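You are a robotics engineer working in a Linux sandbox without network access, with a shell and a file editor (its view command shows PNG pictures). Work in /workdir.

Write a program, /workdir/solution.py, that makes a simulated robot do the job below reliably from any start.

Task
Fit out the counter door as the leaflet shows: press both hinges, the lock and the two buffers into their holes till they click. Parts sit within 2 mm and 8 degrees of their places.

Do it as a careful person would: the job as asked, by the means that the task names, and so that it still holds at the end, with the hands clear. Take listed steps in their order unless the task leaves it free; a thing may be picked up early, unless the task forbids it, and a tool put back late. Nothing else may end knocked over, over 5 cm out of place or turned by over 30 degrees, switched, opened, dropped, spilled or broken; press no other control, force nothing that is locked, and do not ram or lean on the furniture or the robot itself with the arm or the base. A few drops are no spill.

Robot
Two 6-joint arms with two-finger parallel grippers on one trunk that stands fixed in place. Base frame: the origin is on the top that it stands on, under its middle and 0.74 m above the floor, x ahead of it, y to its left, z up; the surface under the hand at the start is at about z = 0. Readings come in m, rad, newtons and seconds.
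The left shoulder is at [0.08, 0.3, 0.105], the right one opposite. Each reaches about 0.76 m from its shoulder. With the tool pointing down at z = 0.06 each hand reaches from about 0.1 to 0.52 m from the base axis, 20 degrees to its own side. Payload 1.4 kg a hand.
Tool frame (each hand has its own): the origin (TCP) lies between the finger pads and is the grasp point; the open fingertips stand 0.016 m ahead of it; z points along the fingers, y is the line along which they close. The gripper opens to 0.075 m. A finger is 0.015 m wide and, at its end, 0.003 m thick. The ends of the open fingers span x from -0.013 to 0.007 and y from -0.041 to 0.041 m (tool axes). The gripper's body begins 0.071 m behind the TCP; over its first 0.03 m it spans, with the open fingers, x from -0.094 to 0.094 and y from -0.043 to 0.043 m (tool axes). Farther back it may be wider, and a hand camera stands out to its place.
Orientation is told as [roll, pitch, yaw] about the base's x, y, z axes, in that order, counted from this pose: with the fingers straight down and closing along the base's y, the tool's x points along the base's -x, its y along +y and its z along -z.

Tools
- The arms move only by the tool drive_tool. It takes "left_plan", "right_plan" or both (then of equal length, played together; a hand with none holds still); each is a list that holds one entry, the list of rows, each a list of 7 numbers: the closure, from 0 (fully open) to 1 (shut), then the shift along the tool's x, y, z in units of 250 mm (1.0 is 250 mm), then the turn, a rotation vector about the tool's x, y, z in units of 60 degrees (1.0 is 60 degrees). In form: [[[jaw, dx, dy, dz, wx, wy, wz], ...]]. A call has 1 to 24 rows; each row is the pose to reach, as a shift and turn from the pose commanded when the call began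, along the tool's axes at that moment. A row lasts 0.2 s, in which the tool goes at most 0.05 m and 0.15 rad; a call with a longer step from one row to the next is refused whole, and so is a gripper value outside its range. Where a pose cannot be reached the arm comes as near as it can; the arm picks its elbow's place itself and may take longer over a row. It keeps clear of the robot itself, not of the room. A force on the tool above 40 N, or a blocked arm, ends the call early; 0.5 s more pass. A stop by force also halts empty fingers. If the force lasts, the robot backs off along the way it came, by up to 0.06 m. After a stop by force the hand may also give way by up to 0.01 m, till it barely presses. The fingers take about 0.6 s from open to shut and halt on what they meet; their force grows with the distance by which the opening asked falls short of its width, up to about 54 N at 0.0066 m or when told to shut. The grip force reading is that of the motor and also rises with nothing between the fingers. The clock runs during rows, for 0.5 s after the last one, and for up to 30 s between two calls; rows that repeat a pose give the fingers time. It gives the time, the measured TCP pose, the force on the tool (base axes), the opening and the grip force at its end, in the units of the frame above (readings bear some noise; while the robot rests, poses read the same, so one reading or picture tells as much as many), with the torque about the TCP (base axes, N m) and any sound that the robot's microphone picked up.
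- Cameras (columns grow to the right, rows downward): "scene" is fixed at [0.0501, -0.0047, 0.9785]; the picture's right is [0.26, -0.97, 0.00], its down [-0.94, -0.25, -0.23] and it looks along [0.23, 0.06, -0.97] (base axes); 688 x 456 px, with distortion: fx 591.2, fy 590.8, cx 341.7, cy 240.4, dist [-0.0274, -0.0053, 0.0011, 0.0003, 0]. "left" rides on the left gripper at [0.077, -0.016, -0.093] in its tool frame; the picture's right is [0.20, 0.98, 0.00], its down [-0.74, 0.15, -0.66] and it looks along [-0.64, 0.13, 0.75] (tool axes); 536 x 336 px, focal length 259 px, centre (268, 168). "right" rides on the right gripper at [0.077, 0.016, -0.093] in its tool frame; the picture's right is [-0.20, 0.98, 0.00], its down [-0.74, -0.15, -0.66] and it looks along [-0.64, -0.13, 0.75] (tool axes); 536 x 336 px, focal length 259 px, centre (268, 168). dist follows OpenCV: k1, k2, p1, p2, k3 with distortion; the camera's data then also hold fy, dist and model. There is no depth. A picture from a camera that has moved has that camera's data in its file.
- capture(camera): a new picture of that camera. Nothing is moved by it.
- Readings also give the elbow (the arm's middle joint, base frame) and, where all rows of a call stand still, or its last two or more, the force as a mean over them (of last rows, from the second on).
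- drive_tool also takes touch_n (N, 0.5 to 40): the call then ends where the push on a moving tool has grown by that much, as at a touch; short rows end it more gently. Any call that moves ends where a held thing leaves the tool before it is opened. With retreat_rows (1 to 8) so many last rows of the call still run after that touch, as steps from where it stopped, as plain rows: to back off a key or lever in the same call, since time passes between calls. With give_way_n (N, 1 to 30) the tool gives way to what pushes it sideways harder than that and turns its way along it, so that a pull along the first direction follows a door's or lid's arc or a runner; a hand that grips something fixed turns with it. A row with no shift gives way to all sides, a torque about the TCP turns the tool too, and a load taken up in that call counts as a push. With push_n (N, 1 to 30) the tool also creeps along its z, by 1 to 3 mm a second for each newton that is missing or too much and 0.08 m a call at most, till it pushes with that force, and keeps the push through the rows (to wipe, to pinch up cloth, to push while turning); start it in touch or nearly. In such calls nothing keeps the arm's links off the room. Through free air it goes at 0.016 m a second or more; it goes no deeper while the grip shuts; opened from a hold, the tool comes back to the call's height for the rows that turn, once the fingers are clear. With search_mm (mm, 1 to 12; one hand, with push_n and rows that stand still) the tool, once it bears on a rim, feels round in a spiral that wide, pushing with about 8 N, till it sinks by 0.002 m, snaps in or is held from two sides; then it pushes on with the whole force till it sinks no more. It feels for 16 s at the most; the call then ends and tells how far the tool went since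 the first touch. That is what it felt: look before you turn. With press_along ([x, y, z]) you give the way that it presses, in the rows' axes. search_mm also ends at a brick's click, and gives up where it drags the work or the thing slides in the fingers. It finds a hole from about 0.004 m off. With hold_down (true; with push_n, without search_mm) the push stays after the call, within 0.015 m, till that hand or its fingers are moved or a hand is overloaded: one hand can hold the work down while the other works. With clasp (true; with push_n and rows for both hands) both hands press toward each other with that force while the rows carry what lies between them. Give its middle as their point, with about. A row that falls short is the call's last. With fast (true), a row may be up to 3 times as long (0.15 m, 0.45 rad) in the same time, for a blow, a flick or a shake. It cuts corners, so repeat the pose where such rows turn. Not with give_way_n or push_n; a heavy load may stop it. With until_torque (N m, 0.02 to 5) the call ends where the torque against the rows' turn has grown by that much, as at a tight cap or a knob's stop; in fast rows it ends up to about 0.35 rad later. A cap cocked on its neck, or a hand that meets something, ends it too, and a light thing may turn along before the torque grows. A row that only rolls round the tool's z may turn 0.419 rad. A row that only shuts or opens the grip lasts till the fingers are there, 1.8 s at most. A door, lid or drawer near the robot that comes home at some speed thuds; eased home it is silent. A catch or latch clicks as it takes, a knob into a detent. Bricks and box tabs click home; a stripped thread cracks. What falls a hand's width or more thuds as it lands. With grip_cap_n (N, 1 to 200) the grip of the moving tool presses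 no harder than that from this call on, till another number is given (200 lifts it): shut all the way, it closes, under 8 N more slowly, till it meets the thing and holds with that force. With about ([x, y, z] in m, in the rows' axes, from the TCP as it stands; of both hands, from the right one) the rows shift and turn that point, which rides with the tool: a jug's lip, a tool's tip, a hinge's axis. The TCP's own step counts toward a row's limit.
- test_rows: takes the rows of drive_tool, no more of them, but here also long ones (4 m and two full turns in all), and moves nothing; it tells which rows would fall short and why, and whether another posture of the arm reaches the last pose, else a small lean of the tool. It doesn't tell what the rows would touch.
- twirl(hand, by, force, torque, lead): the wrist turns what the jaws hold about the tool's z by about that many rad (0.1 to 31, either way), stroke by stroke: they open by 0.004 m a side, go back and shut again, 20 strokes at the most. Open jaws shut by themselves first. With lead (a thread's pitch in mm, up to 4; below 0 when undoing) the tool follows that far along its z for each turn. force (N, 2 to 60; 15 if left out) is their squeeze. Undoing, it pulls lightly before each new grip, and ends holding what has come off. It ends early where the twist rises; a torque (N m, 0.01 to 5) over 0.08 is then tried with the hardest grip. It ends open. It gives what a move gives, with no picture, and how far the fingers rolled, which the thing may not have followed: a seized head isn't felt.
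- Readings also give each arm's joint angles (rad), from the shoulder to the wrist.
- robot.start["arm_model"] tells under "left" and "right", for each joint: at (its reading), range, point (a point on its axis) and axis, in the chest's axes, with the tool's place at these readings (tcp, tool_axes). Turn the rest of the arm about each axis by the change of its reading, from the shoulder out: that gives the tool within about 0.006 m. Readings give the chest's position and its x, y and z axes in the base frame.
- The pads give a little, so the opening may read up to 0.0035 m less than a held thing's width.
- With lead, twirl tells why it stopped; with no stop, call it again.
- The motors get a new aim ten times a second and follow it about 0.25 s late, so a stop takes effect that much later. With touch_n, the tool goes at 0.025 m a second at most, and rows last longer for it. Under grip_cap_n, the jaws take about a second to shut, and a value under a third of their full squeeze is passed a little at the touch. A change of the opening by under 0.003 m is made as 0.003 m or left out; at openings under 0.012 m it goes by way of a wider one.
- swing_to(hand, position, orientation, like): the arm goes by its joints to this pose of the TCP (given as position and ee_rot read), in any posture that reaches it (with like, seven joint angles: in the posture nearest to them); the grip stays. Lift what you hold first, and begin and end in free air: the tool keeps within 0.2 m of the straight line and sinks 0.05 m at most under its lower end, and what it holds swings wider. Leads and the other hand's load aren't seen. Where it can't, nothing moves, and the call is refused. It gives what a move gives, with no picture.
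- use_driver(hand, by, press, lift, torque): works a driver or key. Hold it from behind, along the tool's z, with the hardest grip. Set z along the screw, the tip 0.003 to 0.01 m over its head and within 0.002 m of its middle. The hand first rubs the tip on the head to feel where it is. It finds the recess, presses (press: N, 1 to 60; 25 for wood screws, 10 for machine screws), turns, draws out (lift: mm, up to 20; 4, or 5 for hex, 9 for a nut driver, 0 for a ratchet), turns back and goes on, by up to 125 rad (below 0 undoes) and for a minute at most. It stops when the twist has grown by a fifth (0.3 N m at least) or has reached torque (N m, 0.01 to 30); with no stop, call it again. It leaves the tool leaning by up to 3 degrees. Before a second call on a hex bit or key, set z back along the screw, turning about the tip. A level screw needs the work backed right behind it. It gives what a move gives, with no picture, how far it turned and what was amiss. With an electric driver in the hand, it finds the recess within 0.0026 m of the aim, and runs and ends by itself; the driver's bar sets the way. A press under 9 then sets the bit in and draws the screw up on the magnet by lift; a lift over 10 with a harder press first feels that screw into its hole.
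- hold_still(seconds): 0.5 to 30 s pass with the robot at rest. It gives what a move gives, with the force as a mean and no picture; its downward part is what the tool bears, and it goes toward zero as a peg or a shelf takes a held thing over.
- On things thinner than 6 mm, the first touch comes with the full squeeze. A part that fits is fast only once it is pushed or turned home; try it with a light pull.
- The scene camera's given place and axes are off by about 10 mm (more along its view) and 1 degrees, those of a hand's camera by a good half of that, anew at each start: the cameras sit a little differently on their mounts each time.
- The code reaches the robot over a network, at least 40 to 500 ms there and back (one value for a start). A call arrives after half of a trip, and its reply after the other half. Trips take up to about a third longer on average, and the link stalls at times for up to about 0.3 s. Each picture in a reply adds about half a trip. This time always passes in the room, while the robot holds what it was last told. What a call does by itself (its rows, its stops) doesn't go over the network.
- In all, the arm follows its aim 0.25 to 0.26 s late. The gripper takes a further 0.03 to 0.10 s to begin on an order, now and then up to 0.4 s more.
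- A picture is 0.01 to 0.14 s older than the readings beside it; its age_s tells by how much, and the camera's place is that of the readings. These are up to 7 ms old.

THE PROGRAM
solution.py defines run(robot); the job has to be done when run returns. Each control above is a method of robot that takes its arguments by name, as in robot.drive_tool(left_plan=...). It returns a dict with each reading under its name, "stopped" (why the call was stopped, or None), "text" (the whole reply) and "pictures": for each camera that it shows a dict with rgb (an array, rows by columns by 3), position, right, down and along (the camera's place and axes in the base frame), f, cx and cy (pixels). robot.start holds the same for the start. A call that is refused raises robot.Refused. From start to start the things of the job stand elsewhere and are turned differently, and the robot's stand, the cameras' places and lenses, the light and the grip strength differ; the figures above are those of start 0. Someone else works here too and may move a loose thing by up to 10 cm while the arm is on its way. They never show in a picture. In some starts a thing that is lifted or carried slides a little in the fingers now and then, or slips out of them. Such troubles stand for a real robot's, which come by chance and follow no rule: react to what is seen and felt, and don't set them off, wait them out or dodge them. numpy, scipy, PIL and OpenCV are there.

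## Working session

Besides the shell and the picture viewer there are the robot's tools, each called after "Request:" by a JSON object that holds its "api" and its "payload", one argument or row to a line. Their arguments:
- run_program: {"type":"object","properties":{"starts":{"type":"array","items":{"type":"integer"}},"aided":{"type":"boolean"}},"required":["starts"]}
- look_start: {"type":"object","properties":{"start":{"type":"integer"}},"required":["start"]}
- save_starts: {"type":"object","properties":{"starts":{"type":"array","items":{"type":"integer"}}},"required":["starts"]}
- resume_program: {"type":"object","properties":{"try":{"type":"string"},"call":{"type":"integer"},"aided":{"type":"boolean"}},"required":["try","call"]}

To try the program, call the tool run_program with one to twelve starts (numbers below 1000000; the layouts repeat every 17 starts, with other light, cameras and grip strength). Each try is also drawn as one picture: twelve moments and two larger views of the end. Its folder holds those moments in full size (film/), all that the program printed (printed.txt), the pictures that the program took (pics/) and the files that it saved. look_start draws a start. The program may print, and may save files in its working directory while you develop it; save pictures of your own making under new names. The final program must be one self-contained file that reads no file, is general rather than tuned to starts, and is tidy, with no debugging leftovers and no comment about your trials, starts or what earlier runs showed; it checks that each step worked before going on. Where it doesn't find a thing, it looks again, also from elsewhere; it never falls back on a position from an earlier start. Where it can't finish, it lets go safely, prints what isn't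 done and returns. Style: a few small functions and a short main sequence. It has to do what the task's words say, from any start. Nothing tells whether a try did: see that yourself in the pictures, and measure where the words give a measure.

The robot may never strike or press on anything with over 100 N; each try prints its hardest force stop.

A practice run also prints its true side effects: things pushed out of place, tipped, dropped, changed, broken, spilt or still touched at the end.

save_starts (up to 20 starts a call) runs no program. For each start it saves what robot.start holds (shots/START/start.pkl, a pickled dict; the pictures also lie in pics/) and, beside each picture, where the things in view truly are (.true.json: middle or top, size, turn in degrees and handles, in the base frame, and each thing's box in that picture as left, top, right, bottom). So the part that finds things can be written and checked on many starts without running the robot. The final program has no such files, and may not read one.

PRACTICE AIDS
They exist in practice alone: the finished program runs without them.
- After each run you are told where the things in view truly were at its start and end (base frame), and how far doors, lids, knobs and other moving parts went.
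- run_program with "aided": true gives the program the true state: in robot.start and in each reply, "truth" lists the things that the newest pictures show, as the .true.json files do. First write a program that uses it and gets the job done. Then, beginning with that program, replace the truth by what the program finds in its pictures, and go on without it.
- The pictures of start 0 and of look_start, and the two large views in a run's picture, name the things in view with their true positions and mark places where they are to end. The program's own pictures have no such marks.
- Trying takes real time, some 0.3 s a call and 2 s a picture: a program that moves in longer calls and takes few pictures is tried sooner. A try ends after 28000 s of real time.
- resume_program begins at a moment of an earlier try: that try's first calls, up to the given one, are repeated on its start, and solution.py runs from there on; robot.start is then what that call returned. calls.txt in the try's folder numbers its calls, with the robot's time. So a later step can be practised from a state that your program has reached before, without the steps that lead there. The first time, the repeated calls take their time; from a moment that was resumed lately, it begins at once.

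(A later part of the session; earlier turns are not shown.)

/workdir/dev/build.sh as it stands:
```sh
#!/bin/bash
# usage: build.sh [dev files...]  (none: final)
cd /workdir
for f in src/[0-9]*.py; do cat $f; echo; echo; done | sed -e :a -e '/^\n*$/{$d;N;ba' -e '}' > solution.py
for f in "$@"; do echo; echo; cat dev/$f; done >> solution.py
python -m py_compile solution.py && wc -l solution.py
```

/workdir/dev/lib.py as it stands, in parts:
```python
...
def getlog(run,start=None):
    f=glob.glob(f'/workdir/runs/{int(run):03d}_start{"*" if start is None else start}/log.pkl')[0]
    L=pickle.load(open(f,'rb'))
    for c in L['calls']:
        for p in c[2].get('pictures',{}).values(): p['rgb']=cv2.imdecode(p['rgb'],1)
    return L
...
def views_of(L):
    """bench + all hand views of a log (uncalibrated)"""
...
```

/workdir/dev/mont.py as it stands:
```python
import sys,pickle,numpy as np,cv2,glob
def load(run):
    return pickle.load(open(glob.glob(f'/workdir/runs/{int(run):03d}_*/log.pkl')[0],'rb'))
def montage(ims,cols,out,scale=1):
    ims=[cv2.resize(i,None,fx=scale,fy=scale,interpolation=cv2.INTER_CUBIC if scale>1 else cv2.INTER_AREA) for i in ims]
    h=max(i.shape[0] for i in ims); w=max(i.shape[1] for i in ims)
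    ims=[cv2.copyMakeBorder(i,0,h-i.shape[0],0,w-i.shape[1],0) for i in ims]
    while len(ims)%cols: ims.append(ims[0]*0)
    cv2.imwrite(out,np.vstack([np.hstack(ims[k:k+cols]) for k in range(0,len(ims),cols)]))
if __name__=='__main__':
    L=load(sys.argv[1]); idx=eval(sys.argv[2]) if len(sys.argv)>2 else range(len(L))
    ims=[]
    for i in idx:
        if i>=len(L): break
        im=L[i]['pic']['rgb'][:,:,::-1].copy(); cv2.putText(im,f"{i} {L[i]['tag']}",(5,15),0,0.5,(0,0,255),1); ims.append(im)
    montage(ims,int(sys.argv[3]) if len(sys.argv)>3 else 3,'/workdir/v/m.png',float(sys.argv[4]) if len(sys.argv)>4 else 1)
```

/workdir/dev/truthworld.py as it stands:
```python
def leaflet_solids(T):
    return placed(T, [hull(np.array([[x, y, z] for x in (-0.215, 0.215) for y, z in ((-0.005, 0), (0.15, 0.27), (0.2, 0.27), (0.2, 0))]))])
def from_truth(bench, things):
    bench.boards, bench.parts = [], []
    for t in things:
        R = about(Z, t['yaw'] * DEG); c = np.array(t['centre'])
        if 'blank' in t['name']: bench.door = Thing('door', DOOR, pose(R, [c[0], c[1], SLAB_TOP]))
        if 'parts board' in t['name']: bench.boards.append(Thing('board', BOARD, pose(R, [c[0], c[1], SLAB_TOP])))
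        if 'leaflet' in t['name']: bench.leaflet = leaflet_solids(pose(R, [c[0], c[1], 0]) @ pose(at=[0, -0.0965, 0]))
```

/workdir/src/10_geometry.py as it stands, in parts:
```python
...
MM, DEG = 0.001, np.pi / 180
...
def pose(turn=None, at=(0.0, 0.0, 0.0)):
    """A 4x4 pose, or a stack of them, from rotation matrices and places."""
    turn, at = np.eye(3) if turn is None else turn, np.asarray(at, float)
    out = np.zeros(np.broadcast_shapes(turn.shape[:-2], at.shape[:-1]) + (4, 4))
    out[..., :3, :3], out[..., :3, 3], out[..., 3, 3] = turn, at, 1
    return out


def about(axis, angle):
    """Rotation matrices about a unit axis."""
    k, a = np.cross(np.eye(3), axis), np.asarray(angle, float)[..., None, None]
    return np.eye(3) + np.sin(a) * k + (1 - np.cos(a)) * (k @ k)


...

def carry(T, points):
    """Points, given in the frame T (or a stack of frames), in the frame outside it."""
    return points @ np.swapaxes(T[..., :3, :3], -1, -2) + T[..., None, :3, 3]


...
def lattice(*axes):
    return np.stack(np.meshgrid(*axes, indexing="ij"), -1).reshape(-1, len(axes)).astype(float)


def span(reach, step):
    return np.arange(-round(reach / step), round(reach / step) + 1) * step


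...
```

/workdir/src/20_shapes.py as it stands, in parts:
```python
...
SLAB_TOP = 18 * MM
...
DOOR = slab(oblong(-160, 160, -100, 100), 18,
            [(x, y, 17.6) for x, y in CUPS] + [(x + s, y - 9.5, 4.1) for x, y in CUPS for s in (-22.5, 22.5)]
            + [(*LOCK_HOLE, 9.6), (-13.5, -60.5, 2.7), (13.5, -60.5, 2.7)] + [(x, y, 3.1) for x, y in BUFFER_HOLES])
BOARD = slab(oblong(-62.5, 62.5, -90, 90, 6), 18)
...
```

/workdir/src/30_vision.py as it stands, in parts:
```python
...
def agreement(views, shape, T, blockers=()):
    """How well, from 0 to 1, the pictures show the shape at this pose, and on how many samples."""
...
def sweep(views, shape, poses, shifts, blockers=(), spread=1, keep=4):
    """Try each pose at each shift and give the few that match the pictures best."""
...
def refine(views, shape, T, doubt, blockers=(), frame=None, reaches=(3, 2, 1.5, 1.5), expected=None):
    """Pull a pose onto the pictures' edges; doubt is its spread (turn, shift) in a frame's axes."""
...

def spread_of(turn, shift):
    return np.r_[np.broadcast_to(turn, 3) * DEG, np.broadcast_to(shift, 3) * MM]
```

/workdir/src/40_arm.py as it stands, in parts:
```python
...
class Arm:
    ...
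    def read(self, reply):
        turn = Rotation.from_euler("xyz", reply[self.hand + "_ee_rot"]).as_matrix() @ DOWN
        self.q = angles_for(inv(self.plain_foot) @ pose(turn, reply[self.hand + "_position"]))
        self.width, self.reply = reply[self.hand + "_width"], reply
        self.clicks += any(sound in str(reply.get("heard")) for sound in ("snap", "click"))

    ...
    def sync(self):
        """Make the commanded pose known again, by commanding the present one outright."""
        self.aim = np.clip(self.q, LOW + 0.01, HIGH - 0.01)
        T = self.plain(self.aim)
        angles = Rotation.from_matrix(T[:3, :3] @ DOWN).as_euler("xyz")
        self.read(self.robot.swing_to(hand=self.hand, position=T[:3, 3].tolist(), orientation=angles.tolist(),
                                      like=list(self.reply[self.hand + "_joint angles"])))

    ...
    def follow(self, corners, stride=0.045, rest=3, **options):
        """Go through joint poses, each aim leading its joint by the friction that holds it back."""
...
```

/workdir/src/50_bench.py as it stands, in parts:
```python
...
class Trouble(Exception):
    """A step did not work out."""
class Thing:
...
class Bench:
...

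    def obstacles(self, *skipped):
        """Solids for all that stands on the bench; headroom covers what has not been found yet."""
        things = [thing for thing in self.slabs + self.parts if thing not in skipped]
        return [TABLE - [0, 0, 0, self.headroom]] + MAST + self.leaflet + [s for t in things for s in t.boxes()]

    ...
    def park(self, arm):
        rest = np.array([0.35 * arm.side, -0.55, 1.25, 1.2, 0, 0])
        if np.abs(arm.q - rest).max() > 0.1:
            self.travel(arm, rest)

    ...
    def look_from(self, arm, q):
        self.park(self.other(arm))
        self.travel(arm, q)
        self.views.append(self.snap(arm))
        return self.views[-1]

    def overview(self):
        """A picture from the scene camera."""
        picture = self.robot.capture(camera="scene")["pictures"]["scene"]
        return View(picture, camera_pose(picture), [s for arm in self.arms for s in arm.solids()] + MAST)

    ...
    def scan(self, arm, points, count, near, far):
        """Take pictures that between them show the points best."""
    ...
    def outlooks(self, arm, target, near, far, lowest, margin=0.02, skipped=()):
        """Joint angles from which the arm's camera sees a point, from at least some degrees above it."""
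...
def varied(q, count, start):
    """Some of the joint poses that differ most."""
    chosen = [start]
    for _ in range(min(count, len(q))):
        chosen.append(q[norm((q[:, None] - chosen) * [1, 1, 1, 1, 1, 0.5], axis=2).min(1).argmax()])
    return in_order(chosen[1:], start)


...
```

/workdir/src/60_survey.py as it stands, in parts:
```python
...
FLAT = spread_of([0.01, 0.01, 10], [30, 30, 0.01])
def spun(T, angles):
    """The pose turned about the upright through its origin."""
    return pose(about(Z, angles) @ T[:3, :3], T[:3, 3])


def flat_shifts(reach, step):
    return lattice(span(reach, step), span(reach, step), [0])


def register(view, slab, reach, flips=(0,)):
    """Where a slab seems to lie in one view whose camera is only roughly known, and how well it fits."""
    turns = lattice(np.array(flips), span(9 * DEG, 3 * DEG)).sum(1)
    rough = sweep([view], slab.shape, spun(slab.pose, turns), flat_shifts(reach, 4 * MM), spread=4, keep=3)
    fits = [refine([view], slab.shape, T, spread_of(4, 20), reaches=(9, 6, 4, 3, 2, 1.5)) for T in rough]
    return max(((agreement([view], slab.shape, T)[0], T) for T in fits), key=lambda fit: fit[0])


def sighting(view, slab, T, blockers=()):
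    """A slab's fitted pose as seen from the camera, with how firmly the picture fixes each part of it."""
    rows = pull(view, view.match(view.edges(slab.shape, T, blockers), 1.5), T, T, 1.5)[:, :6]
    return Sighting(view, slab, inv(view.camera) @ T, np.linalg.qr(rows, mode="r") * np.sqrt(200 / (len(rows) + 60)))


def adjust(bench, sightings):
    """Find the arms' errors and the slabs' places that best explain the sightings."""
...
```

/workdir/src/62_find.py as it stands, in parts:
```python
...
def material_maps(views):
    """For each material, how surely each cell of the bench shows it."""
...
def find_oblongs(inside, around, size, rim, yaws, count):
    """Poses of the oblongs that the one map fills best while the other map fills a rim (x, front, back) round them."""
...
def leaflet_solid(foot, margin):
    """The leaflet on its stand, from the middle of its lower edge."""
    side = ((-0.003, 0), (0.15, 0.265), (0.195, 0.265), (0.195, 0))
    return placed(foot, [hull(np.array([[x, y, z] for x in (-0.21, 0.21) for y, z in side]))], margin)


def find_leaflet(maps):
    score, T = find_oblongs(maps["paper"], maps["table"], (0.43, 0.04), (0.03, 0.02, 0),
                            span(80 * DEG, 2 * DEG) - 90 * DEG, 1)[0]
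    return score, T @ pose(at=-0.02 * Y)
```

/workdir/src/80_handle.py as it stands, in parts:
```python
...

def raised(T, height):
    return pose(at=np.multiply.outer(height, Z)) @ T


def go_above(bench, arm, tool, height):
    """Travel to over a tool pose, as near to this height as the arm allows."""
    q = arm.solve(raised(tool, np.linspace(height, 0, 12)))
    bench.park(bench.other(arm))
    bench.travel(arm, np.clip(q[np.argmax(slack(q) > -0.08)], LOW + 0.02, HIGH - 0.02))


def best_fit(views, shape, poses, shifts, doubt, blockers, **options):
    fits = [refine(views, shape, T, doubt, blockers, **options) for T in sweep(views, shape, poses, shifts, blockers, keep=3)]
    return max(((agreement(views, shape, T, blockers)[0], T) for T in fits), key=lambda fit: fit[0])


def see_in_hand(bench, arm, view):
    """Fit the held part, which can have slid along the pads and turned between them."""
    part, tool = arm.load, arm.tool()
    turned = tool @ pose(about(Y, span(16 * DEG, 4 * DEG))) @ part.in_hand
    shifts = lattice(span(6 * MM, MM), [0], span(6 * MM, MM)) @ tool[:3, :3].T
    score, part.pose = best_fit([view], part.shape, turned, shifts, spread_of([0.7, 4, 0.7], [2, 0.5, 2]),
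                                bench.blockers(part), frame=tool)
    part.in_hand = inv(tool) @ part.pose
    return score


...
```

View /workdir/v/m.png

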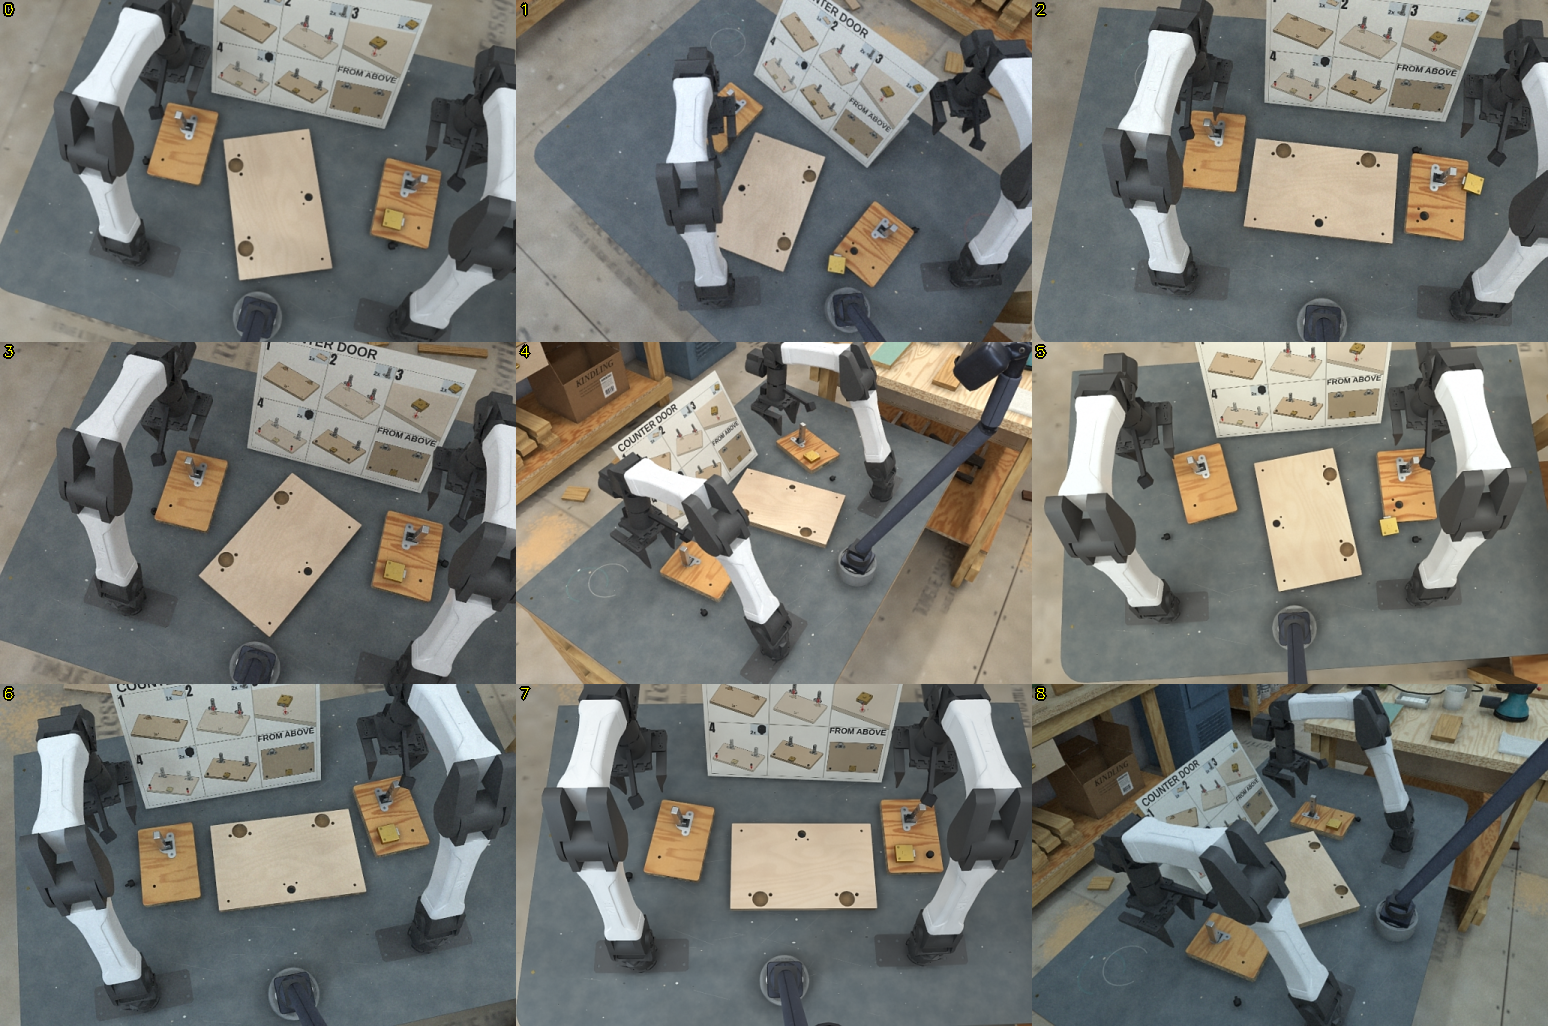

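View /workdir/v/m2.png

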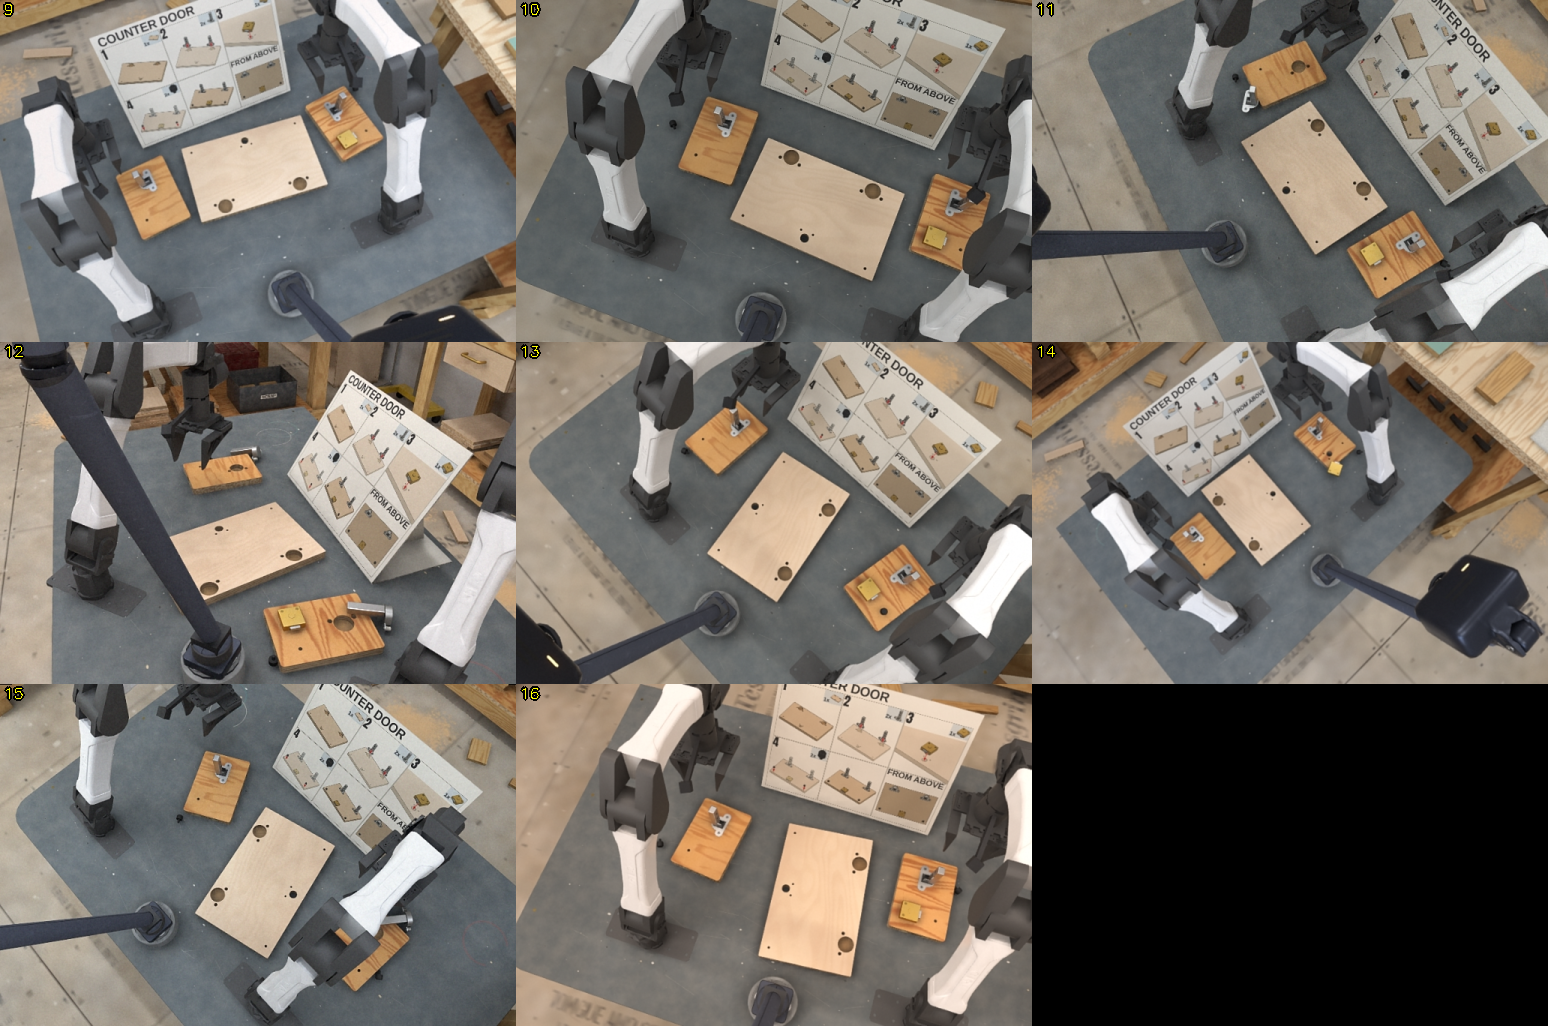

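```bash
cd /workdir/dev; cat e5.py; echo ------; cat t16.py; echo -----; cat t17.py; echo ----; cat t18.py; echo; echo ----; cat t12.py
```

```text
def run(robot):
    bench = Bench(robot)
    bench.leaflet = [s for a in np.arange(-60, 61, 20) * DEG for s in leaflet_solids(pose(about(Z, a)) @ pose(about(Z, -90 * DEG), 0.44 * X))]
    for arm in bench.arms:
        arm.sync(); arm.follow([np.r_[arm.q[0], -0.55, 0.9, 1.5, 0, 0]])
    for arm in bench.arms: bench.park(arm)
    bench.overview()
    for arm in bench.arms:
        bench.scan(arm, lattice(np.arange(0.1, 0.5, 0.04), arm.side * np.arange(-0.08, 0.4, 0.04), [0.02]), 3, 0.3, 0.42)
    from_truth(bench, robot.start['truth'])
    seen = []
    for arm in bench.arms[::-1]:
        for goal in varied(bench.outlooks(arm, bench.door.pose[:3, 3], 0.22, 0.36, 45), 4, arm.q):
            v = bench.look_from(arm, goal)
            score, T = register(v, bench.door, 0.04)
            if score > 0.5: seen.append(sighting(v, bench.door, T))
    adjust(bench, seen)
    for arm, board in zip(bench.arms, sorted(bench.boards, key=lambda b: -b.pose[1, 3])):
        bench.scan(arm, carry(board.pose, lattice(span(0.13, 0.026), span(0.16, 0.026), [0.004])), 4, 0.22, 0.33)
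    bench.headroom = 0.0
    things = [t for t in robot.start['truth'] if any(k in t['name'] for k in ('concealed', 'brass', 'buffer'))]
    for t in things:
        c = np.array(t['centre']); bench.parts.append(Thing(t['name'], Shape([prism(oblong(-35, 35, -35, 35), 0, 1000 * t['foot_top_z'][1])], edges=False, marks=[(level(circle(3), 0), 0)]), pose(at=[c[0], c[1], 0])))
    n = len(bench.views)
    for arm in bench.arms[::-1]:
        for t, p in zip(things, bench.parts):
            c = np.array(t['centre'])
            if (c[1] > 0.1) == (arm.side > 0):
                for goal in varied(bench.outlooks(arm, c, 0.15, 0.19, 35, 0.025, (p,)), 2, arm.q): bench.look_from(arm, goal).tag = t['name']
    for arm in bench.arms:
        q = bench.outlooks(arm, bench.door.pose[:3, 3], 0.2, 0.25, 70)
        bench.look_from(arm, q[0]); arm.set_jaws(0.016); arm.play([arm.aim] * 3); bench.views.append(bench.snap(arm))
    for v in bench.views: note(hand=v.arm.hand, q=v.q, aim=v.aim, width=v.width, tag=getattr(v, 'tag', ''))
------
from lib import *
ims=[]
for st in (0, 1, 4, 8, 12, 21):
    L=getlog(10,st); b,V=views_of(L); t=time.time(); row=[]
    H=[]
    for v in b.scene+V[:6]:
        h=hues(v,CELLS+SLAB_TOP*Z); H.append(h-table_hue(h))
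    print(st,time.time()-t,[table_hue(hues(v,CELLS)) for v in b.scene+V[:6]])
    for h in (H[0],H[1],H[4],np.nanmedian(H,0)):
        rgb=np.exp(np.nan_to_num(h,nan=-9)@inv(TO_HUES))*95
        row.append(np.clip(rgb,0,255).astype('u1').reshape(len(ROWS),-1,3)[::-1,::-1,::-1])
    ims+=[text(np.ascontiguousarray(r),str(st)) for r in row]
montage(ims,4,'../v/m.png')
-----
from lib import *
def err(T,t,m=180):
    d=np.array(t['centre'])[:2]-T[:2,3]; return '%5.0f %5.0f %4.0f'%(*(d*1000),((np.arctan2(T[1,0],T[0,0])/DEG-t['yaw']+m/2)%m-m/2))
for st in (0, 1, 2, 3, 4, 7, 8, 9, 11, 12, 15, 21):
    L=getlog(10,st); b,V=views_of(L); t=time.time(); tr=L['start']['truth']
    M=material_maps(b.scene+V[:6],0.012)
    D=find_oblongs(M['door'],1-M['door'],(0.32,0.2),(0.02,)*3,np.arange(0,180,4)*DEG,2)
    B=find_oblongs(M['board'],M['table'],(0.125,0.18),(0.02,)*3,np.arange(0,180,5)*DEG,3)
    s,F=find_leaflet(M)
    near=lambda T,k:min([t for t in tr if k in t['name']],key=lambda t:norm(t['centre']-T[:3,3]))
    print(st,'door %.2f %.2f'%(D[0][0],D[1][0]),err(D[0][1],near(F,'blank')),'| boards',' '.join('%.2f '%s+err(T,near(T,'parts b')) for s,T in B[:2]),'%.2f'%B[2][0],'| leaf %.2f'%s,err(F@pose(at=.0965*Y),near(F,'leaflet'),360),round(time.time()-t,1))
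----
from lib import *
def err(T,t,m=180):
    d=np.array(t['centre'])[:2]-T[:2,3]; return '%5.0f %5.0f %4.0f'%(*(d*1000),((np.arctan2(T[1,0],T[0,0])/DEG-t['yaw']+m/2)%m-m/2))
ims=[]
for st in (0, 1, 2, 3, 4, 7, 8, 9, 11, 12, 15, 21):
    b=pickle.load(open(f'/tmp/b10_{st}.pkl','rb')); t=time.time(); tr=b.truth
    M=material_maps(b.views[:14],0.012)
    B=find_oblongs(M['board']**2,np.sqrt(M['table']+M['door']),(0.125,0.18),(0.025,)*3,np.arange(0,180,5)*DEG,3)
    s,F=find_leaflet(M)
    near=lambda T,k:min([t for t in tr if k in t['name']],key=lambda t:norm(t['centre']-T[:3,3]))
    print(st,'door',err(b.door.pose,near(F,'blank')),'| boards',' '.join('%.2f '%s+err(T,near(T,'parts b')) for s,T in B[:2]),'%.2f'%B[2][0],'| leaf %.2f'%s,err(F@pose(at=.0965*Y),near(F,'leaflet'),360),round(time.time()-t,1))
    im=(np.clip(M['table'][...,None]*[90,60,40]+M['door'][...,None]*[150,255,150]+M['board'][...,None]*[0,120,255]+M['paper'][...,None]*[255,255,255],0,255)).astype('u1')[::-1,::-1].copy()
    P=carry(F,np.array([[-.21,0,0],[.21,0,0]])); px=np.c_[(0.6-P[:,1])/CELL,(ROWS[-1]-P[:,0])/CELL].astype(int); cv2.line(im,tuple(px[0]),tuple(px[1]),(0,0,255)); ims.append(text(im,str(st)))
montage(ims,4,'../v/m.png')

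----
from lib import *
exec(open('e6.py').read())
print([len(k.grips.hold) for k in KINDS])
for st in (0, 1, 2, 3, 4, 7, 8, 9, 11, 12, 15, 21):
    b=pickle.load(open(f'/tmp/b10_{st}.pkl','rb')); from_truth(b,b.truth); truth_parts(b,b.truth); b.headroom=0
    for a in b.arms: a.set_errors(a.errors*0)
    for p in b.parts:
        out=[]; t=time.time()
        for s in p.kind.seats:
            P=Plan(b,p,b.door.pose@s)
            if np.isfinite(P.cost):
                arm,hold,w,o=P.first_grip(); tool=p.pose@hold; out.append('%.1f %s tilt %.0f/%.0f o%.0f'%(P.cost,arm.hand,np.arccos(-tool[2,2])/DEG*np.sign(tool[2,0]),np.arccos(-hold[2,2])/DEG*np.sign(hold[2,0]),o/MM))
            else: out.append('inf %s %s'%(np.isfinite(P.picks).any(),np.isfinite(P.onward).any()))
        print(st,p.name,out,round(time.time()-t,1))
```

```bash
cd /workdir; cat > src/65_survey.py <<'E'
def workspace(arm):
    return lattice(np.arange(0.1, 0.5, 0.04), arm.side * np.arange(-0.08, 0.4, 0.04), [0.02])


def round_about(T, reach_x, reach_y):
    return carry(T, lattice(span(reach_x, reach_x / 5), span(reach_y, reach_y / 6), [0])) * [1, 1, 0] + 0.02 * Z


def find_door(bench):
    """Find the door by its colour, then fit it in views from all round, which calibrates the arms."""
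    scene = bench.overview()
    for _ in range(3):
        for arm in bench.arms:
            bench.scan(arm, workspace(arm), 3, 0.3, 0.42)
        wood = material_maps([scene] + bench.views)["door"]
        score, T = find_oblongs(wood, 1 - wood, (0.32, 0.2), (0.02,) * 3, np.arange(0, 180, 4) * DEG, 1)[0]
        if score < 0.35:
            continue
        bench.door = door = Thing("door", DOOR, raised(T, SLAB_TOP))
        views = [bench.look_from(arm, goal) for arm in bench.arms[::-1]
                 for goal in varied(bench.outlooks(arm, T[:3, 3], 0.22, 0.36, 45), 6, arm.q)]
        fits = [(view, *register(view, door, 0.05, (0, np.pi))) for view in views]
        if sum(score * (T[:3, 0] @ door.pose[:3, 0]) for _, score, T in fits) < 0:
            door.pose = spun(door.pose, np.pi)
        seen = [sighting(view, door, T) for view, score, T in fits if score > 0.55 and T[:3, 0] @ door.pose[:3, 0] > 0]
        if all(sum(s.view.arm is arm for s in seen) >= 3 for arm in bench.arms):
            return adjust(bench, seen)
    raise Trouble("the door was not found")


def find_boards(bench):
    """Find the leaflet and the parts boards, and look all round the boards."""
    maps = material_maps(bench.views)
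    score, foot = find_leaflet(maps)
    if score > 0.35:
        bench.leaflet = leaflet_solid(foot, 0.012)
    rough = find_oblongs(maps["board"] ** 2, np.sqrt(maps["table"] + maps["door"]), (0.125, 0.18), (0.025,) * 3,
                         np.arange(0, 180, 5) * DEG, 2)
    bench.boards = [Thing("board", BOARD, raised(T, SLAB_TOP)) for _, T in rough]
    for board in bench.boards:
        bench.scan(bench.nearest_arm(board.centre), round_about(board.pose, 0.13, 0.16), 4, 0.22, 0.33)
        board.pose = best_fit(bench.views, BOARD, spun(board.pose, span(12 * DEG, 3 * DEG)),
                              flat_shifts(0.036, 3 * MM), FLAT, (), 4)[1]
    recalibrate(bench)
    bench.boards = [board for board in bench.boards if agreement(bench.views, BOARD, board.pose)[0] > 0.4]


def recalibrate(bench):
    for reaches in ((10, 6, 4, 2, 1.5), (4, 2, 1.5)):
        fits = [(view, slab, refine([view], slab.shape, slab.pose, spread_of(2, 8), reaches=reaches))
                for view, slab in product(bench.views, bench.slabs)]
        adjust(bench, [sighting(view, slab, T) for view, slab, T in fits
                       if (np.array(agreement([view], slab.shape, T)) > [0.55, 50]).all()])


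def survey(bench):
    for arm in bench.arms:
        arm.sync()
        arm.follow([np.r_[arm.q[0], -0.45, 1.15, 1.35, 0, 0]])
    bench.leaflet = [solid for bearing in span(60 * DEG, 20 * DEG)
                     for solid in leaflet_solid(pose(about(Z, bearing - 90 * DEG)) @ pose(at=0.39 * Y), 0)]
    for arm in bench.arms:
        bench.park(arm)
    find_door(bench)
    find_boards(bench)
E
python - <<'E'
import re
p='/workdir/src/80_handle.py'; s=open(p).read()
a=s.index('def raised'); b=s.index('def go_above'); s=s[:a]+s[b:]
a=s.index('def best_fit'); b=s.index('def see_in_hand'); s=s[:a]+s[b:]
open(p,'w').write(s)
p='/workdir/src/10_geometry.py'; s=open(p).read()
s=s.replace('''def carry(T, points):''','''def raised(T, height):
    return pose(at=np.multiply.outer(height, Z)) @ T


def carry(T, points):''')
open(p,'w').write(s)
p='/workdir/src/30_vision.py'; s=open(p).read()
s=s.replace('''def spread_of(''','''def best_fit(views, shape, poses, shifts, doubt, blockers, spread=1, keep=3, frame=None):
    """The agreement and the pose of the best fit near any of the poses, at any of the shifts."""
    reaches = (*range(2 * spread + 1, 2, -2), 2, 1.5, 1.5)
    fits = [refine(views, shape, T, doubt, blockers, frame, reaches)
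            for T in sweep(views, shape, poses, shifts, blockers, spread, keep)]
    return max(((agreement(views, shape, T, blockers)[0], T) for T in fits), key=lambda fit: fit[0])


def spread_of(''')
open(p,'w').write(s)
p='/workdir/src/50_bench.py'; s=open(p).read()
s=s.replace('''    def obstacles(self''','''    def nearest_arm(self, point):
        return min(self.arms, key=lambda arm: norm(point - arm.foot[:3, 3]))

    def obstacles(self''')
open(p,'w').write(s)
E
cat > dev/e10.py <<'E'
def terr(T, key, m=180):
    t = min([t for t in TRUTH if key in t['name']], key=lambda t: norm(t['centre'] - T[:3, 3]))
    d = np.array(t['centre'])[:2] - T[:2, 3]
    return '%.0f %.0f %.1f' % (*(d * 1000), ((np.arctan2(T[1, 0], T[0, 0]) / DEG - t['yaw'] + m / 2) % m - m / 2))
def save_bench(bench, name='bench.pkl'):
    d = dict(views=[dict(v.__dict__, arm=v.arm.hand, rgb=cv2.imencode('.png', v.rgb)[1]) for v in bench.views], door=bench.door.pose, boards=[b.pose for b in bench.boards], leaflet=bench.leaflet,
             arms=[{k: v for k, v in a.__dict__.items() if k not in ('robot', 'load', 'reply')} for a in bench.arms], parts=[(p.name, p.pose) for p in bench.parts])
    pickle.dump(d, open(name, 'wb'))
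def run(robot):
    global TRUTH
    TRUTH = robot.start['truth']
    bench = Bench(robot)
    survey(bench)
    print('door', terr(bench.door.pose, 'blank', 360), 'boards', [terr(b.pose, 'parts b') + ' %.2f' % agreement(bench.views, BOARD, b.pose)[0] for b in bench.boards], len(bench.leaflet), len(bench.views))
    for t in TRUTH:
        if any(k in t['name'] for k in ('concealed', 'brass', 'buffer')):
            c = np.array(t['centre']); arm = bench.nearest_arm(c)
            for goal in varied(bench.outlooks(arm, c, 0.15, 0.2, 35), 3, arm.q): bench.look_from(arm, goal).tag = c
    save_bench(bench)
E
dev/build.sh e10.py wrap.py
```

```text
1236 solution.py
```

Request:
{"api": "run_program", "payload": {
  "starts": [17,18,19,20,21,22,23,24,25],
  "aided": true
}}

```text
start 17: the program ran to its end; ended at 168 s after 59 calls; force stops 0; side effects: none; picture: runs/015_start17/film.png
truly, at the start (base frame, m): counter door blank middle [0.247, 0.026, 0.009], turned 22.0 degrees; concealed hinge middle [0.366, 0.27, 0.046], turned 2.0 degrees; concealed hinge middle [0.36, -0.255, 0.046], turned -180.0 degrees; brass cupboard lock middle [0.272, -0.232, 0.016], turned 0.0 degrees; door buffer middle [0.266, 0.342, 0.008], turned -149.0 degrees; door buffer middle [0.219, -0.247, 0.008], turned 112.0 degrees; hinge parts board middle [0.326, 0.268, 0.009], turned -88.0 degrees; lock parts board middle [0.32, -0.255, 0.009], turned -90.0 degrees; counter door leaflet middle [0.572, 0.037, 0.133], turned -88.0 degrees
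truly, at the end (base frame, m): counter door blank middle [0.247, 0.026, 0.009], turned 22.0 degrees; concealed hinge middle [0.366, 0.27, 0.046], turned 2.0 degrees; concealed hinge middle [0.36, -0.255, 0.046], turned -180.0 degrees; brass cupboard lock middle [0.272, -0.232, 0.016], turned 0.0 degrees; door buffer middle [0.266, 0.342, 0.008], turned -149.0 degrees; door buffer middle [0.219, -0.247, 0.008], turned 112.0 degrees; lock parts board middle [0.32, -0.255, 0.009], turned -90.0 degrees; counter door leaflet middle [0.572, 0.037, 0.133], turned -88.0 degrees; hinge parts board middle [0.326, 0.268, 0.009], turned -88.0 degrees
Traceback (most recent call last):
  File "solution.py", line 1232, in run
    try: _run(tap)
         ~~~~^^^^^
  File "solution.py", line 1202, in run
    survey(bench)
    ~~~~~~^^^^^^^
  File "solution.py", line 1018, in survey
    find_door(bench)
    ~~~~~~~~~^^^^^^^
  File "solution.py", line 982, in find_door
    raise Trouble("the door was not found")
<run_path>.Trouble: the door was not found

cpu 8 s, sim 168 s, calls 59, pictures 19

start 18: the program ran to its end; ended at 169 s after 59 calls; force stops 0; side effects: none; picture: runs/015_start18/film.png
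truly, at the start (base frame, m): counter door blank middle [0.286, 0.165, 0.009], turned 155.0 degrees; concealed hinge middle [0.555, 0.239, 0.046], turned -44.0 degrees; concealed hinge middle [0.18, -0.117, 0.046], turned 135.0 degrees; brass cupboard lock middle [0.108, 0.011, 0.015], turned 76.0 degrees; door buffer middle [0.55, 0.351, 0.008], turned -66.0 degrees; door buffer middle [0.179, -0.204, 0.008], turned 101.0 degrees; hinge parts board middle [0.527, 0.266, 0.009], turned -134.0 degrees; counter door leaflet middle [0.573, -0.032, 0.133], turned -137.0 degrees; lock parts board middle [0.152, -0.088, 0.009], turned -135.0 degrees
truly, at the end (base frame, m): counter door blank middle [0.286, 0.165, 0.009], turned 155.0 degrees; concealed hinge middle [0.555, 0.239, 0.046], turned -44.0 degrees; concealed hinge middle [0.18, -0.117, 0.046], turned 135.0 degrees; brass cupboard lock middle [0.108, 0.011, 0.015], turned 76.0 degrees; door buffer middle [0.55, 0.351, 0.008], turned -66.0 degrees; door buffer middle [0.179, -0.204, 0.008], turned 101.0 degrees; lock parts board middle [0.152, -0.088, 0.009], turned -135.0 degrees; counter door leaflet middle [0.573, -0.032, 0.133], turned -137.0 degrees
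Traceback (most recent call last):
  File "solution.py", line 1232, in run
    try: _run(tap)
         ~~~~^^^^^
  File "solution.py", line 1202, in run
    survey(bench)
    ~~~~~~^^^^^^^
  File "solution.py", line 1018, in survey
    find_door(bench)
    ~~~~~~~~~^^^^^^^
  File "solution.py", line 982, in find_door
    raise Trouble("the door was not found")
<run_path>.Trouble: the door was not found

cpu 8 s, sim 168 s, calls 59, pictures 19

start 19: the program ran to its end; ended at 163 s after 59 calls; force stops 0; side effects: none; picture: runs/015_start19/film.png
truly, at the start (base frame, m): counter door blank middle [0.28, 0.018, 0.009], turned -92.0 degrees; concealed hinge middle [0.388, 0.267, 0.046], turned -1.0 degrees; concealed hinge middle [0.328, -0.237, 0.046], turned 176.0 degrees; brass cupboard lock middle [0.321, -0.306, 0.016], turned 166.0 degrees; door buffer middle [0.295, 0.385, 0.008], turned 16.0 degrees; door buffer middle [0.393, -0.19, 0.008], turned 110.0 degrees; hinge parts board middle [0.348, 0.268, 0.009], turned -91.0 degrees; lock parts board middle [0.288, -0.234, 0.009], turned -94.0 degrees; counter door leaflet middle [0.569, -0.045, 0.133], turned -91.0 degrees
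truly, at the end (base frame, m): counter door blank middle [0.28, 0.018, 0.009], turned -92.0 degrees; concealed hinge middle [0.388, 0.267, 0.046], turned -1.0 degrees; concealed hinge middle [0.328, -0.237, 0.046], turned 176.0 degrees; brass cupboard lock middle [0.321, -0.306, 0.016], turned 166.0 degrees; door buffer middle [0.295, 0.385, 0.008], turned 16.0 degrees; door buffer middle [0.393, -0.19, 0.008], turned 110.0 degrees; lock parts board middle [0.288, -0.234, 0.009], turned -94.0 degrees; counter door leaflet middle [0.569, -0.045, 0.133], turned -91.0 degrees; hinge parts board middle [0.348, 0.268, 0.009], turned -91.0 degrees
Traceback (most recent call last):
  File "solution.py", line 1232, in run
    try: _run(tap)
         ~~~~^^^^^
  File "solution.py", line 1202, in run
    survey(bench)
    ~~~~~~^^^^^^^
  File "solution.py", line 1018, in survey
    find_door(bench)
    ~~~~~~~~~^^^^^^^
  File "solution.py", line 982, in find_door
    raise Trouble("the door was not found")
<run_path>.Trouble: the door was not found

cpu 8 s, sim 162 s, calls 59, pictures 19

start 20: the program ran to its end; ended at 172 s after 60 calls; force stops 0; side effects: none; picture: runs/015_start20/film.png
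truly, at the start (base frame, m): counter door blank middle [0.254, 0.014, 0.009], turned -24.0 degrees; concealed hinge middle [0.377, 0.253, 0.046], turned 2.0 degrees; concealed hinge middle [0.36, -0.255, 0.046], turned -180.0 degrees; brass cupboard lock middle [0.272, -0.232, 0.016], turned 0.0 degrees; door buffer middle [0.265, 0.319, 0.01], turned 12.0 degrees; door buffer middle [0.326, -0.333, 0.008], turned -106.0 degrees; hinge parts board middle [0.337, 0.251, 0.009], turned -88.0 degrees; lock parts board middle [0.32, -0.255, 0.009], turned -90.0 degrees; counter door leaflet middle [0.575, -0.049, 0.133], turned -90.0 degrees
truly, at the end (base frame, m): counter door blank middle [0.254, 0.014, 0.009], turned -24.0 degrees; concealed hinge middle [0.377, 0.253, 0.046], turned 2.0 degrees; concealed hinge middle [0.36, -0.255, 0.046], turned -180.0 degrees; brass cupboard lock middle [0.272, -0.232, 0.016], turned 0.0 degrees; door buffer middle [0.265, 0.319, 0.01], turned 12.0 degrees; door buffer middle [0.326, -0.333, 0.008], turned -106.0 degrees; lock parts board middle [0.32, -0.255, 0.009], turned -90.0 degrees; counter door leaflet middle [0.575, -0.049, 0.133], turned -90.0 degrees; hinge parts board middle [0.337, 0.251, 0.009], turned -88.0 degrees
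Traceback (most recent call last):
  File "solution.py", line 1232, in run
    try: _run(tap)
         ~~~~^^^^^
  File "solution.py", line 1202, in run
    survey(bench)
    ~~~~~~^^^^^^^
  File "solution.py", line 1018, in survey
    find_door(bench)
    ~~~~~~~~~^^^^^^^
  File "solution.py", line 982, in find_door
    raise Trouble("the door was not found")
<run_path>.Trouble: the door was not found

cpu 8 s, sim 172 s, calls 60, pictures 19

start 21: the program ran to its end; ended at 193 s after 59 calls; force stops 0; side effects: none; picture: runs/015_start21/film.png
truly, at the start (base frame, m): counter door blank middle [0.279, -0.088, 0.009], turned 12.0 degrees; concealed hinge middle [0.379, 0.228, 0.046], turned 6.0 degrees; concealed hinge middle [0.384, -0.357, 0.046], turned 161.0 degrees; brass cupboard lock middle [0.308, -0.308, 0.016], turned -19.0 degrees; door buffer middle [0.257, 0.321, 0.008], turned 164.0 degrees; door buffer middle [0.212, -0.274, 0.008], turned 72.0 degrees; lock parts board middle [0.346, -0.344, 0.009], turned -109.0 degrees; hinge parts board middle [0.339, 0.224, 0.009], turned -84.0 degrees; counter door leaflet middle [0.568, -0.027, 0.133], turned -90.0 degrees
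truly, at the end (base frame, m): counter door blank middle [0.279, -0.088, 0.009], turned 12.0 degrees; concealed hinge middle [0.379, 0.228, 0.046], turned 6.0 degrees; concealed hinge middle [0.384, -0.357, 0.046], turned 161.0 degrees; brass cupboard lock middle [0.308, -0.308, 0.016], turned -19.0 degrees; door buffer middle [0.257, 0.321, 0.008], turned 164.0 degrees; door buffer middle [0.212, -0.274, 0.008], turned 72.0 degrees; lock parts board middle [0.346, -0.344, 0.009], turned -109.0 degrees; counter door leaflet middle [0.568, -0.027, 0.133], turned -90.0 degrees; hinge parts board middle [0.339, 0.224, 0.009], turned -84.0 degrees
Traceback (most recent call last):
  File "solution.py", line 1232, in run
    try: _run(tap)
         ~~~~^^^^^
  File "solution.py", line 1202, in run
    survey(bench)
    ~~~~~~^^^^^^^
  File "solution.py", line 1018, in survey
    find_door(bench)
    ~~~~~~~~~^^^^^^^
  File "solution.py", line 982, in find_door
    raise Trouble("the door was not found")
<run_path>.Trouble: the door was not found

cpu 8 s, sim 192 s, calls 59, pictures 19

start 22: the program ran to its end; ended at 154 s after 59 calls; force stops 0; side effects: none; picture: runs/015_start22/film.png
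truly, at the start (base frame, m): counter door blank middle [0.255, -0.045, 0.009], turned -172.0 degrees; concealed hinge middle [0.397, 0.209, 0.046], turned 12.0 degrees; concealed hinge middle [0.362, -0.296, 0.046], turned -179.0 degrees; brass cupboard lock middle [0.223, -0.239, 0.016], turned 97.0 degrees; door buffer middle [0.23, 0.3, 0.008], turned -73.0 degrees; door buffer middle [0.187, -0.308, 0.008], turned 1.0 degrees; lock parts board middle [0.322, -0.296, 0.009], turned -89.0 degrees; hinge parts board middle [0.358, 0.2, 0.009], turned -78.0 degrees; counter door leaflet middle [0.581, -0.04, 0.133], turned -88.0 degrees
truly, at the end (base frame, m): counter door blank middle [0.255, -0.045, 0.009], turned -172.0 degrees; concealed hinge middle [0.397, 0.209, 0.046], turned 12.0 degrees; concealed hinge middle [0.362, -0.296, 0.046], turned -179.0 degrees; brass cupboard lock middle [0.223, -0.239, 0.016], turned 97.0 degrees; door buffer middle [0.23, 0.3, 0.008], turned -73.0 degrees; door buffer middle [0.187, -0.308, 0.008], turned 1.0 degrees; lock parts board middle [0.322, -0.296, 0.009], turned -89.0 degrees; hinge parts board middle [0.358, 0.2, 0.009], turned -78.0 degrees; counter door leaflet middle [0.581, -0.04, 0.133], turned -88.0 degrees
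Traceback (most recent call last):
  File "solution.py", line 1232, in run
    try: _run(tap)
         ~~~~^^^^^
  File "solution.py", line 1202, in run
    survey(bench)
    ~~~~~~^^^^^^^
  File "solution.py", line 1018, in survey
    find_door(bench)
    ~~~~~~~~~^^^^^^^
  File "solution.py", line 982, in find_door
    raise Trouble("the door was not found")
<run_path>.Trouble: the door was not found

cpu 8 s, sim 154 s, calls 59, pictures 19

start 23: the program ran to its end; ended at 163 s after 59 calls; force stops 0; side effects: none; picture: runs/015_start23/film.png
truly, at the start (base frame, m): counter door blank middle [0.288, -0.05, 0.009], turned -94.0 degrees; concealed hinge middle [0.37, 0.206, 0.046], turned -3.0 degrees; concealed hinge middle [0.385, -0.307, 0.046], turned -178.0 degrees; brass cupboard lock middle [0.296, -0.287, 0.016], turned 2.0 degrees; door buffer middle [0.301, 0.301, 0.008], turned -75.0 degrees; door buffer middle [0.423, -0.383, 0.008], turned -70.0 degrees; lock parts board middle [0.345, -0.308, 0.009], turned -88.0 degrees; hinge parts board middle [0.33, 0.208, 0.009], turned -93.0 degrees; counter door leaflet middle [0.571, 0.032, 0.133], turned -91.0 degrees
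truly, at the end (base frame, m): counter door blank middle [0.288, -0.05, 0.009], turned -94.0 degrees; concealed hinge middle [0.37, 0.206, 0.046], turned -3.0 degrees; concealed hinge middle [0.385, -0.307, 0.046], turned -178.0 degrees; brass cupboard lock middle [0.296, -0.287, 0.016], turned 2.0 degrees; door buffer middle [0.301, 0.301, 0.008], turned -75.0 degrees; door buffer middle [0.423, -0.383, 0.008], turned -70.0 degrees; lock parts board middle [0.345, -0.308, 0.009], turned -88.0 degrees; hinge parts board middle [0.33, 0.208, 0.009], turned -93.0 degrees; counter door leaflet middle [0.571, 0.032, 0.133], turned -91.0 degrees
Traceback (most recent call last):
  File "solution.py", line 1232, in run
    try: _run(tap)
         ~~~~^^^^^
  File "solution.py", line 1202, in run
    survey(bench)
    ~~~~~~^^^^^^^
  File "solution.py", line 1018, in survey
    find_door(bench)
    ~~~~~~~~~^^^^^^^
  File "solution.py", line 982, in find_door
    raise Trouble("the door was not found")
<run_path>.Trouble: the door was not found

cpu 8 s, sim 163 s, calls 59, pictures 19

start 24: the program ran to its end; ended at 161 s after 58 calls; force stops 0; side effects: none; picture: runs/015_start24/film.png
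truly, at the start (base frame, m): counter door blank middle [0.252, -0.05, 0.009], turned 89.0 degrees; concealed hinge middle [0.358, 0.219, 0.046], turned -11.0 degrees; concealed hinge middle [0.36, -0.305, 0.046], turned -180.0 degrees; brass cupboard lock middle [0.272, -0.282, 0.016], turned 0.0 degrees; door buffer middle [0.233, 0.338, 0.008], turned 1.0 degrees; door buffer middle [0.27, -0.34, 0.019], turned -90.0 degrees; lock parts board middle [0.32, -0.305, 0.009], turned -90.0 degrees; hinge parts board middle [0.319, 0.226, 0.009], turned -101.0 degrees; counter door leaflet middle [0.57, -0.048, 0.133], turned -93.0 degrees
truly, at the end (base frame, m): counter door blank middle [0.252, -0.05, 0.009], turned 89.0 degrees; concealed hinge middle [0.358, 0.219, 0.046], turned -11.0 degrees; concealed hinge middle [0.36, -0.305, 0.046], turned -180.0 degrees; brass cupboard lock middle [0.272, -0.282, 0.016], turned 0.0 degrees; door buffer middle [0.233, 0.338, 0.008], turned 1.0 degrees; door buffer middle [0.27, -0.34, 0.019], turned -90.0 degrees; lock parts board middle [0.32, -0.305, 0.009], turned -90.0 degrees; counter door leaflet middle [0.57, -0.048, 0.133], turned -93.0 degrees
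Traceback (most recent call last):
  File "solution.py", line 1232, in run
    try: _run(tap)
         ~~~~^^^^^
  File "solution.py", line 1202, in run
    survey(bench)
    ~~~~~~^^^^^^^
  File "solution.py", line 1018, in survey
    find_door(bench)
    ~~~~~~~~~^^^^^^^
  File "solution.py", line 982, in find_door
    raise Trouble("the door was not found")
<run_path>.Trouble: the door was not found

cpu 8 s, sim 160 s, calls 58, pictures 19

start 25: the program ran to its end; ended at 167 s after 59 calls; force stops 0; side effects: none; picture: runs/015_start25/film.png
truly, at the start (base frame, m): counter door blank middle [0.276, -0.047, 0.009], turned 136.0 degrees; concealed hinge middle [0.367, 0.232, 0.046], turned 4.0 degrees; concealed hinge middle [0.36, -0.305, 0.046], turned -180.0 degrees; brass cupboard lock middle [0.272, -0.282, 0.016], turned 0.0 degrees; door buffer middle [0.221, -0.36, 0.008], turned -108.0 degrees; lock parts board middle [0.32, -0.305, 0.009], turned -90.0 degrees; hinge parts board middle [0.327, 0.229, 0.009], turned -86.0 degrees; counter door leaflet middle [0.575, -0.087, 0.133], turned -90.0 degrees
truly, at the end (base frame, m): counter door blank middle [0.276, -0.047, 0.009], turned 136.0 degrees; concealed hinge middle [0.367, 0.232, 0.046], turned 4.0 degrees; concealed hinge middle [0.36, -0.305, 0.046], turned -180.0 degrees; brass cupboard lock middle [0.272, -0.282, 0.016], turned 0.0 degrees; door buffer middle [0.242, 0.34, 0.008], turned 139.0 degrees; door buffer middle [0.221, -0.36, 0.008], turned -108.0 degrees; lock parts board middle [0.32, -0.305, 0.009], turned -90.0 degrees; counter door leaflet middle [0.575, -0.087, 0.133], turned -90.0 degrees; hinge parts board middle [0.327, 0.229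, 0.009], turned -86.0 degrees
Traceback (most recent call last):
  File "solution.py", line 1232, in run
    try: _run(tap)
         ~~~~^^^^^
  File "solution.py", line 1202, in run
    survey(bench)
    ~~~~~~^^^^^^^
  File "solution.py", line 1018, in survey
    find_door(bench)
    ~~~~~~~~~^^^^^^^
  File "solution.py", line 982, in find_door
    raise Trouble("the door was not found")
<run_path>.Trouble: the door was not found

cpu 7 s, sim 167 s, calls 59, pictures 19
```

```bash
cd /workdir/dev; cat > t21.py <<'E'
from lib import *
ims=[]
for run,st in ((15,17),(10,0)):
    L=getlog(run,st); b,V=views_of(L)
    M=material_maps(b.scene+V[:6])
    print(find_oblongs(M['door'],1-M['door'],(0.32,0.2),(0.02,)*3,np.arange(0,180,4)*DEG,1), M['door'].dtype, M['door'].max())
    ims.append((np.clip(M['table'][...,None]*[90,60,40]+M['door'][...,None]*[150,255,150]+M['board'][...,None]*[0,120,255]+M['paper'][...,None]*[255,255,255],0,255)).astype('u1')[::-1,::-1].copy())
    ims+=[cv2.resize(v.rgb[:,:,::-1],(301,205)) for v in V[:6]]
montage(ims,7,'../v/m.png',0.75)
E
python t21.py
```

```text
[(np.float32(0.66014576), array([[ 0.94, -0.34,  0.  ,  0.24],
       [ 0.34,  0.94,  0.  ,  0.03],
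       [ 0.  ,  0.  ,  1.  ,  0.  ],
       [ 0.  ,  0.  ,  0.  ,  1.  ]]))] float32 0.8836371
[(np.float32(0.61965156), array([[ 0.94, -0.34,  0.  ,  0.24],
       [ 0.34,  0.94,  0.  ,  0.03],
       [ 0.  ,  0.  ,  1.  ,  0.  ],
       [ 0.  ,  0.  ,  0.  ,  1.  ]]))] float32 0.87708926
```

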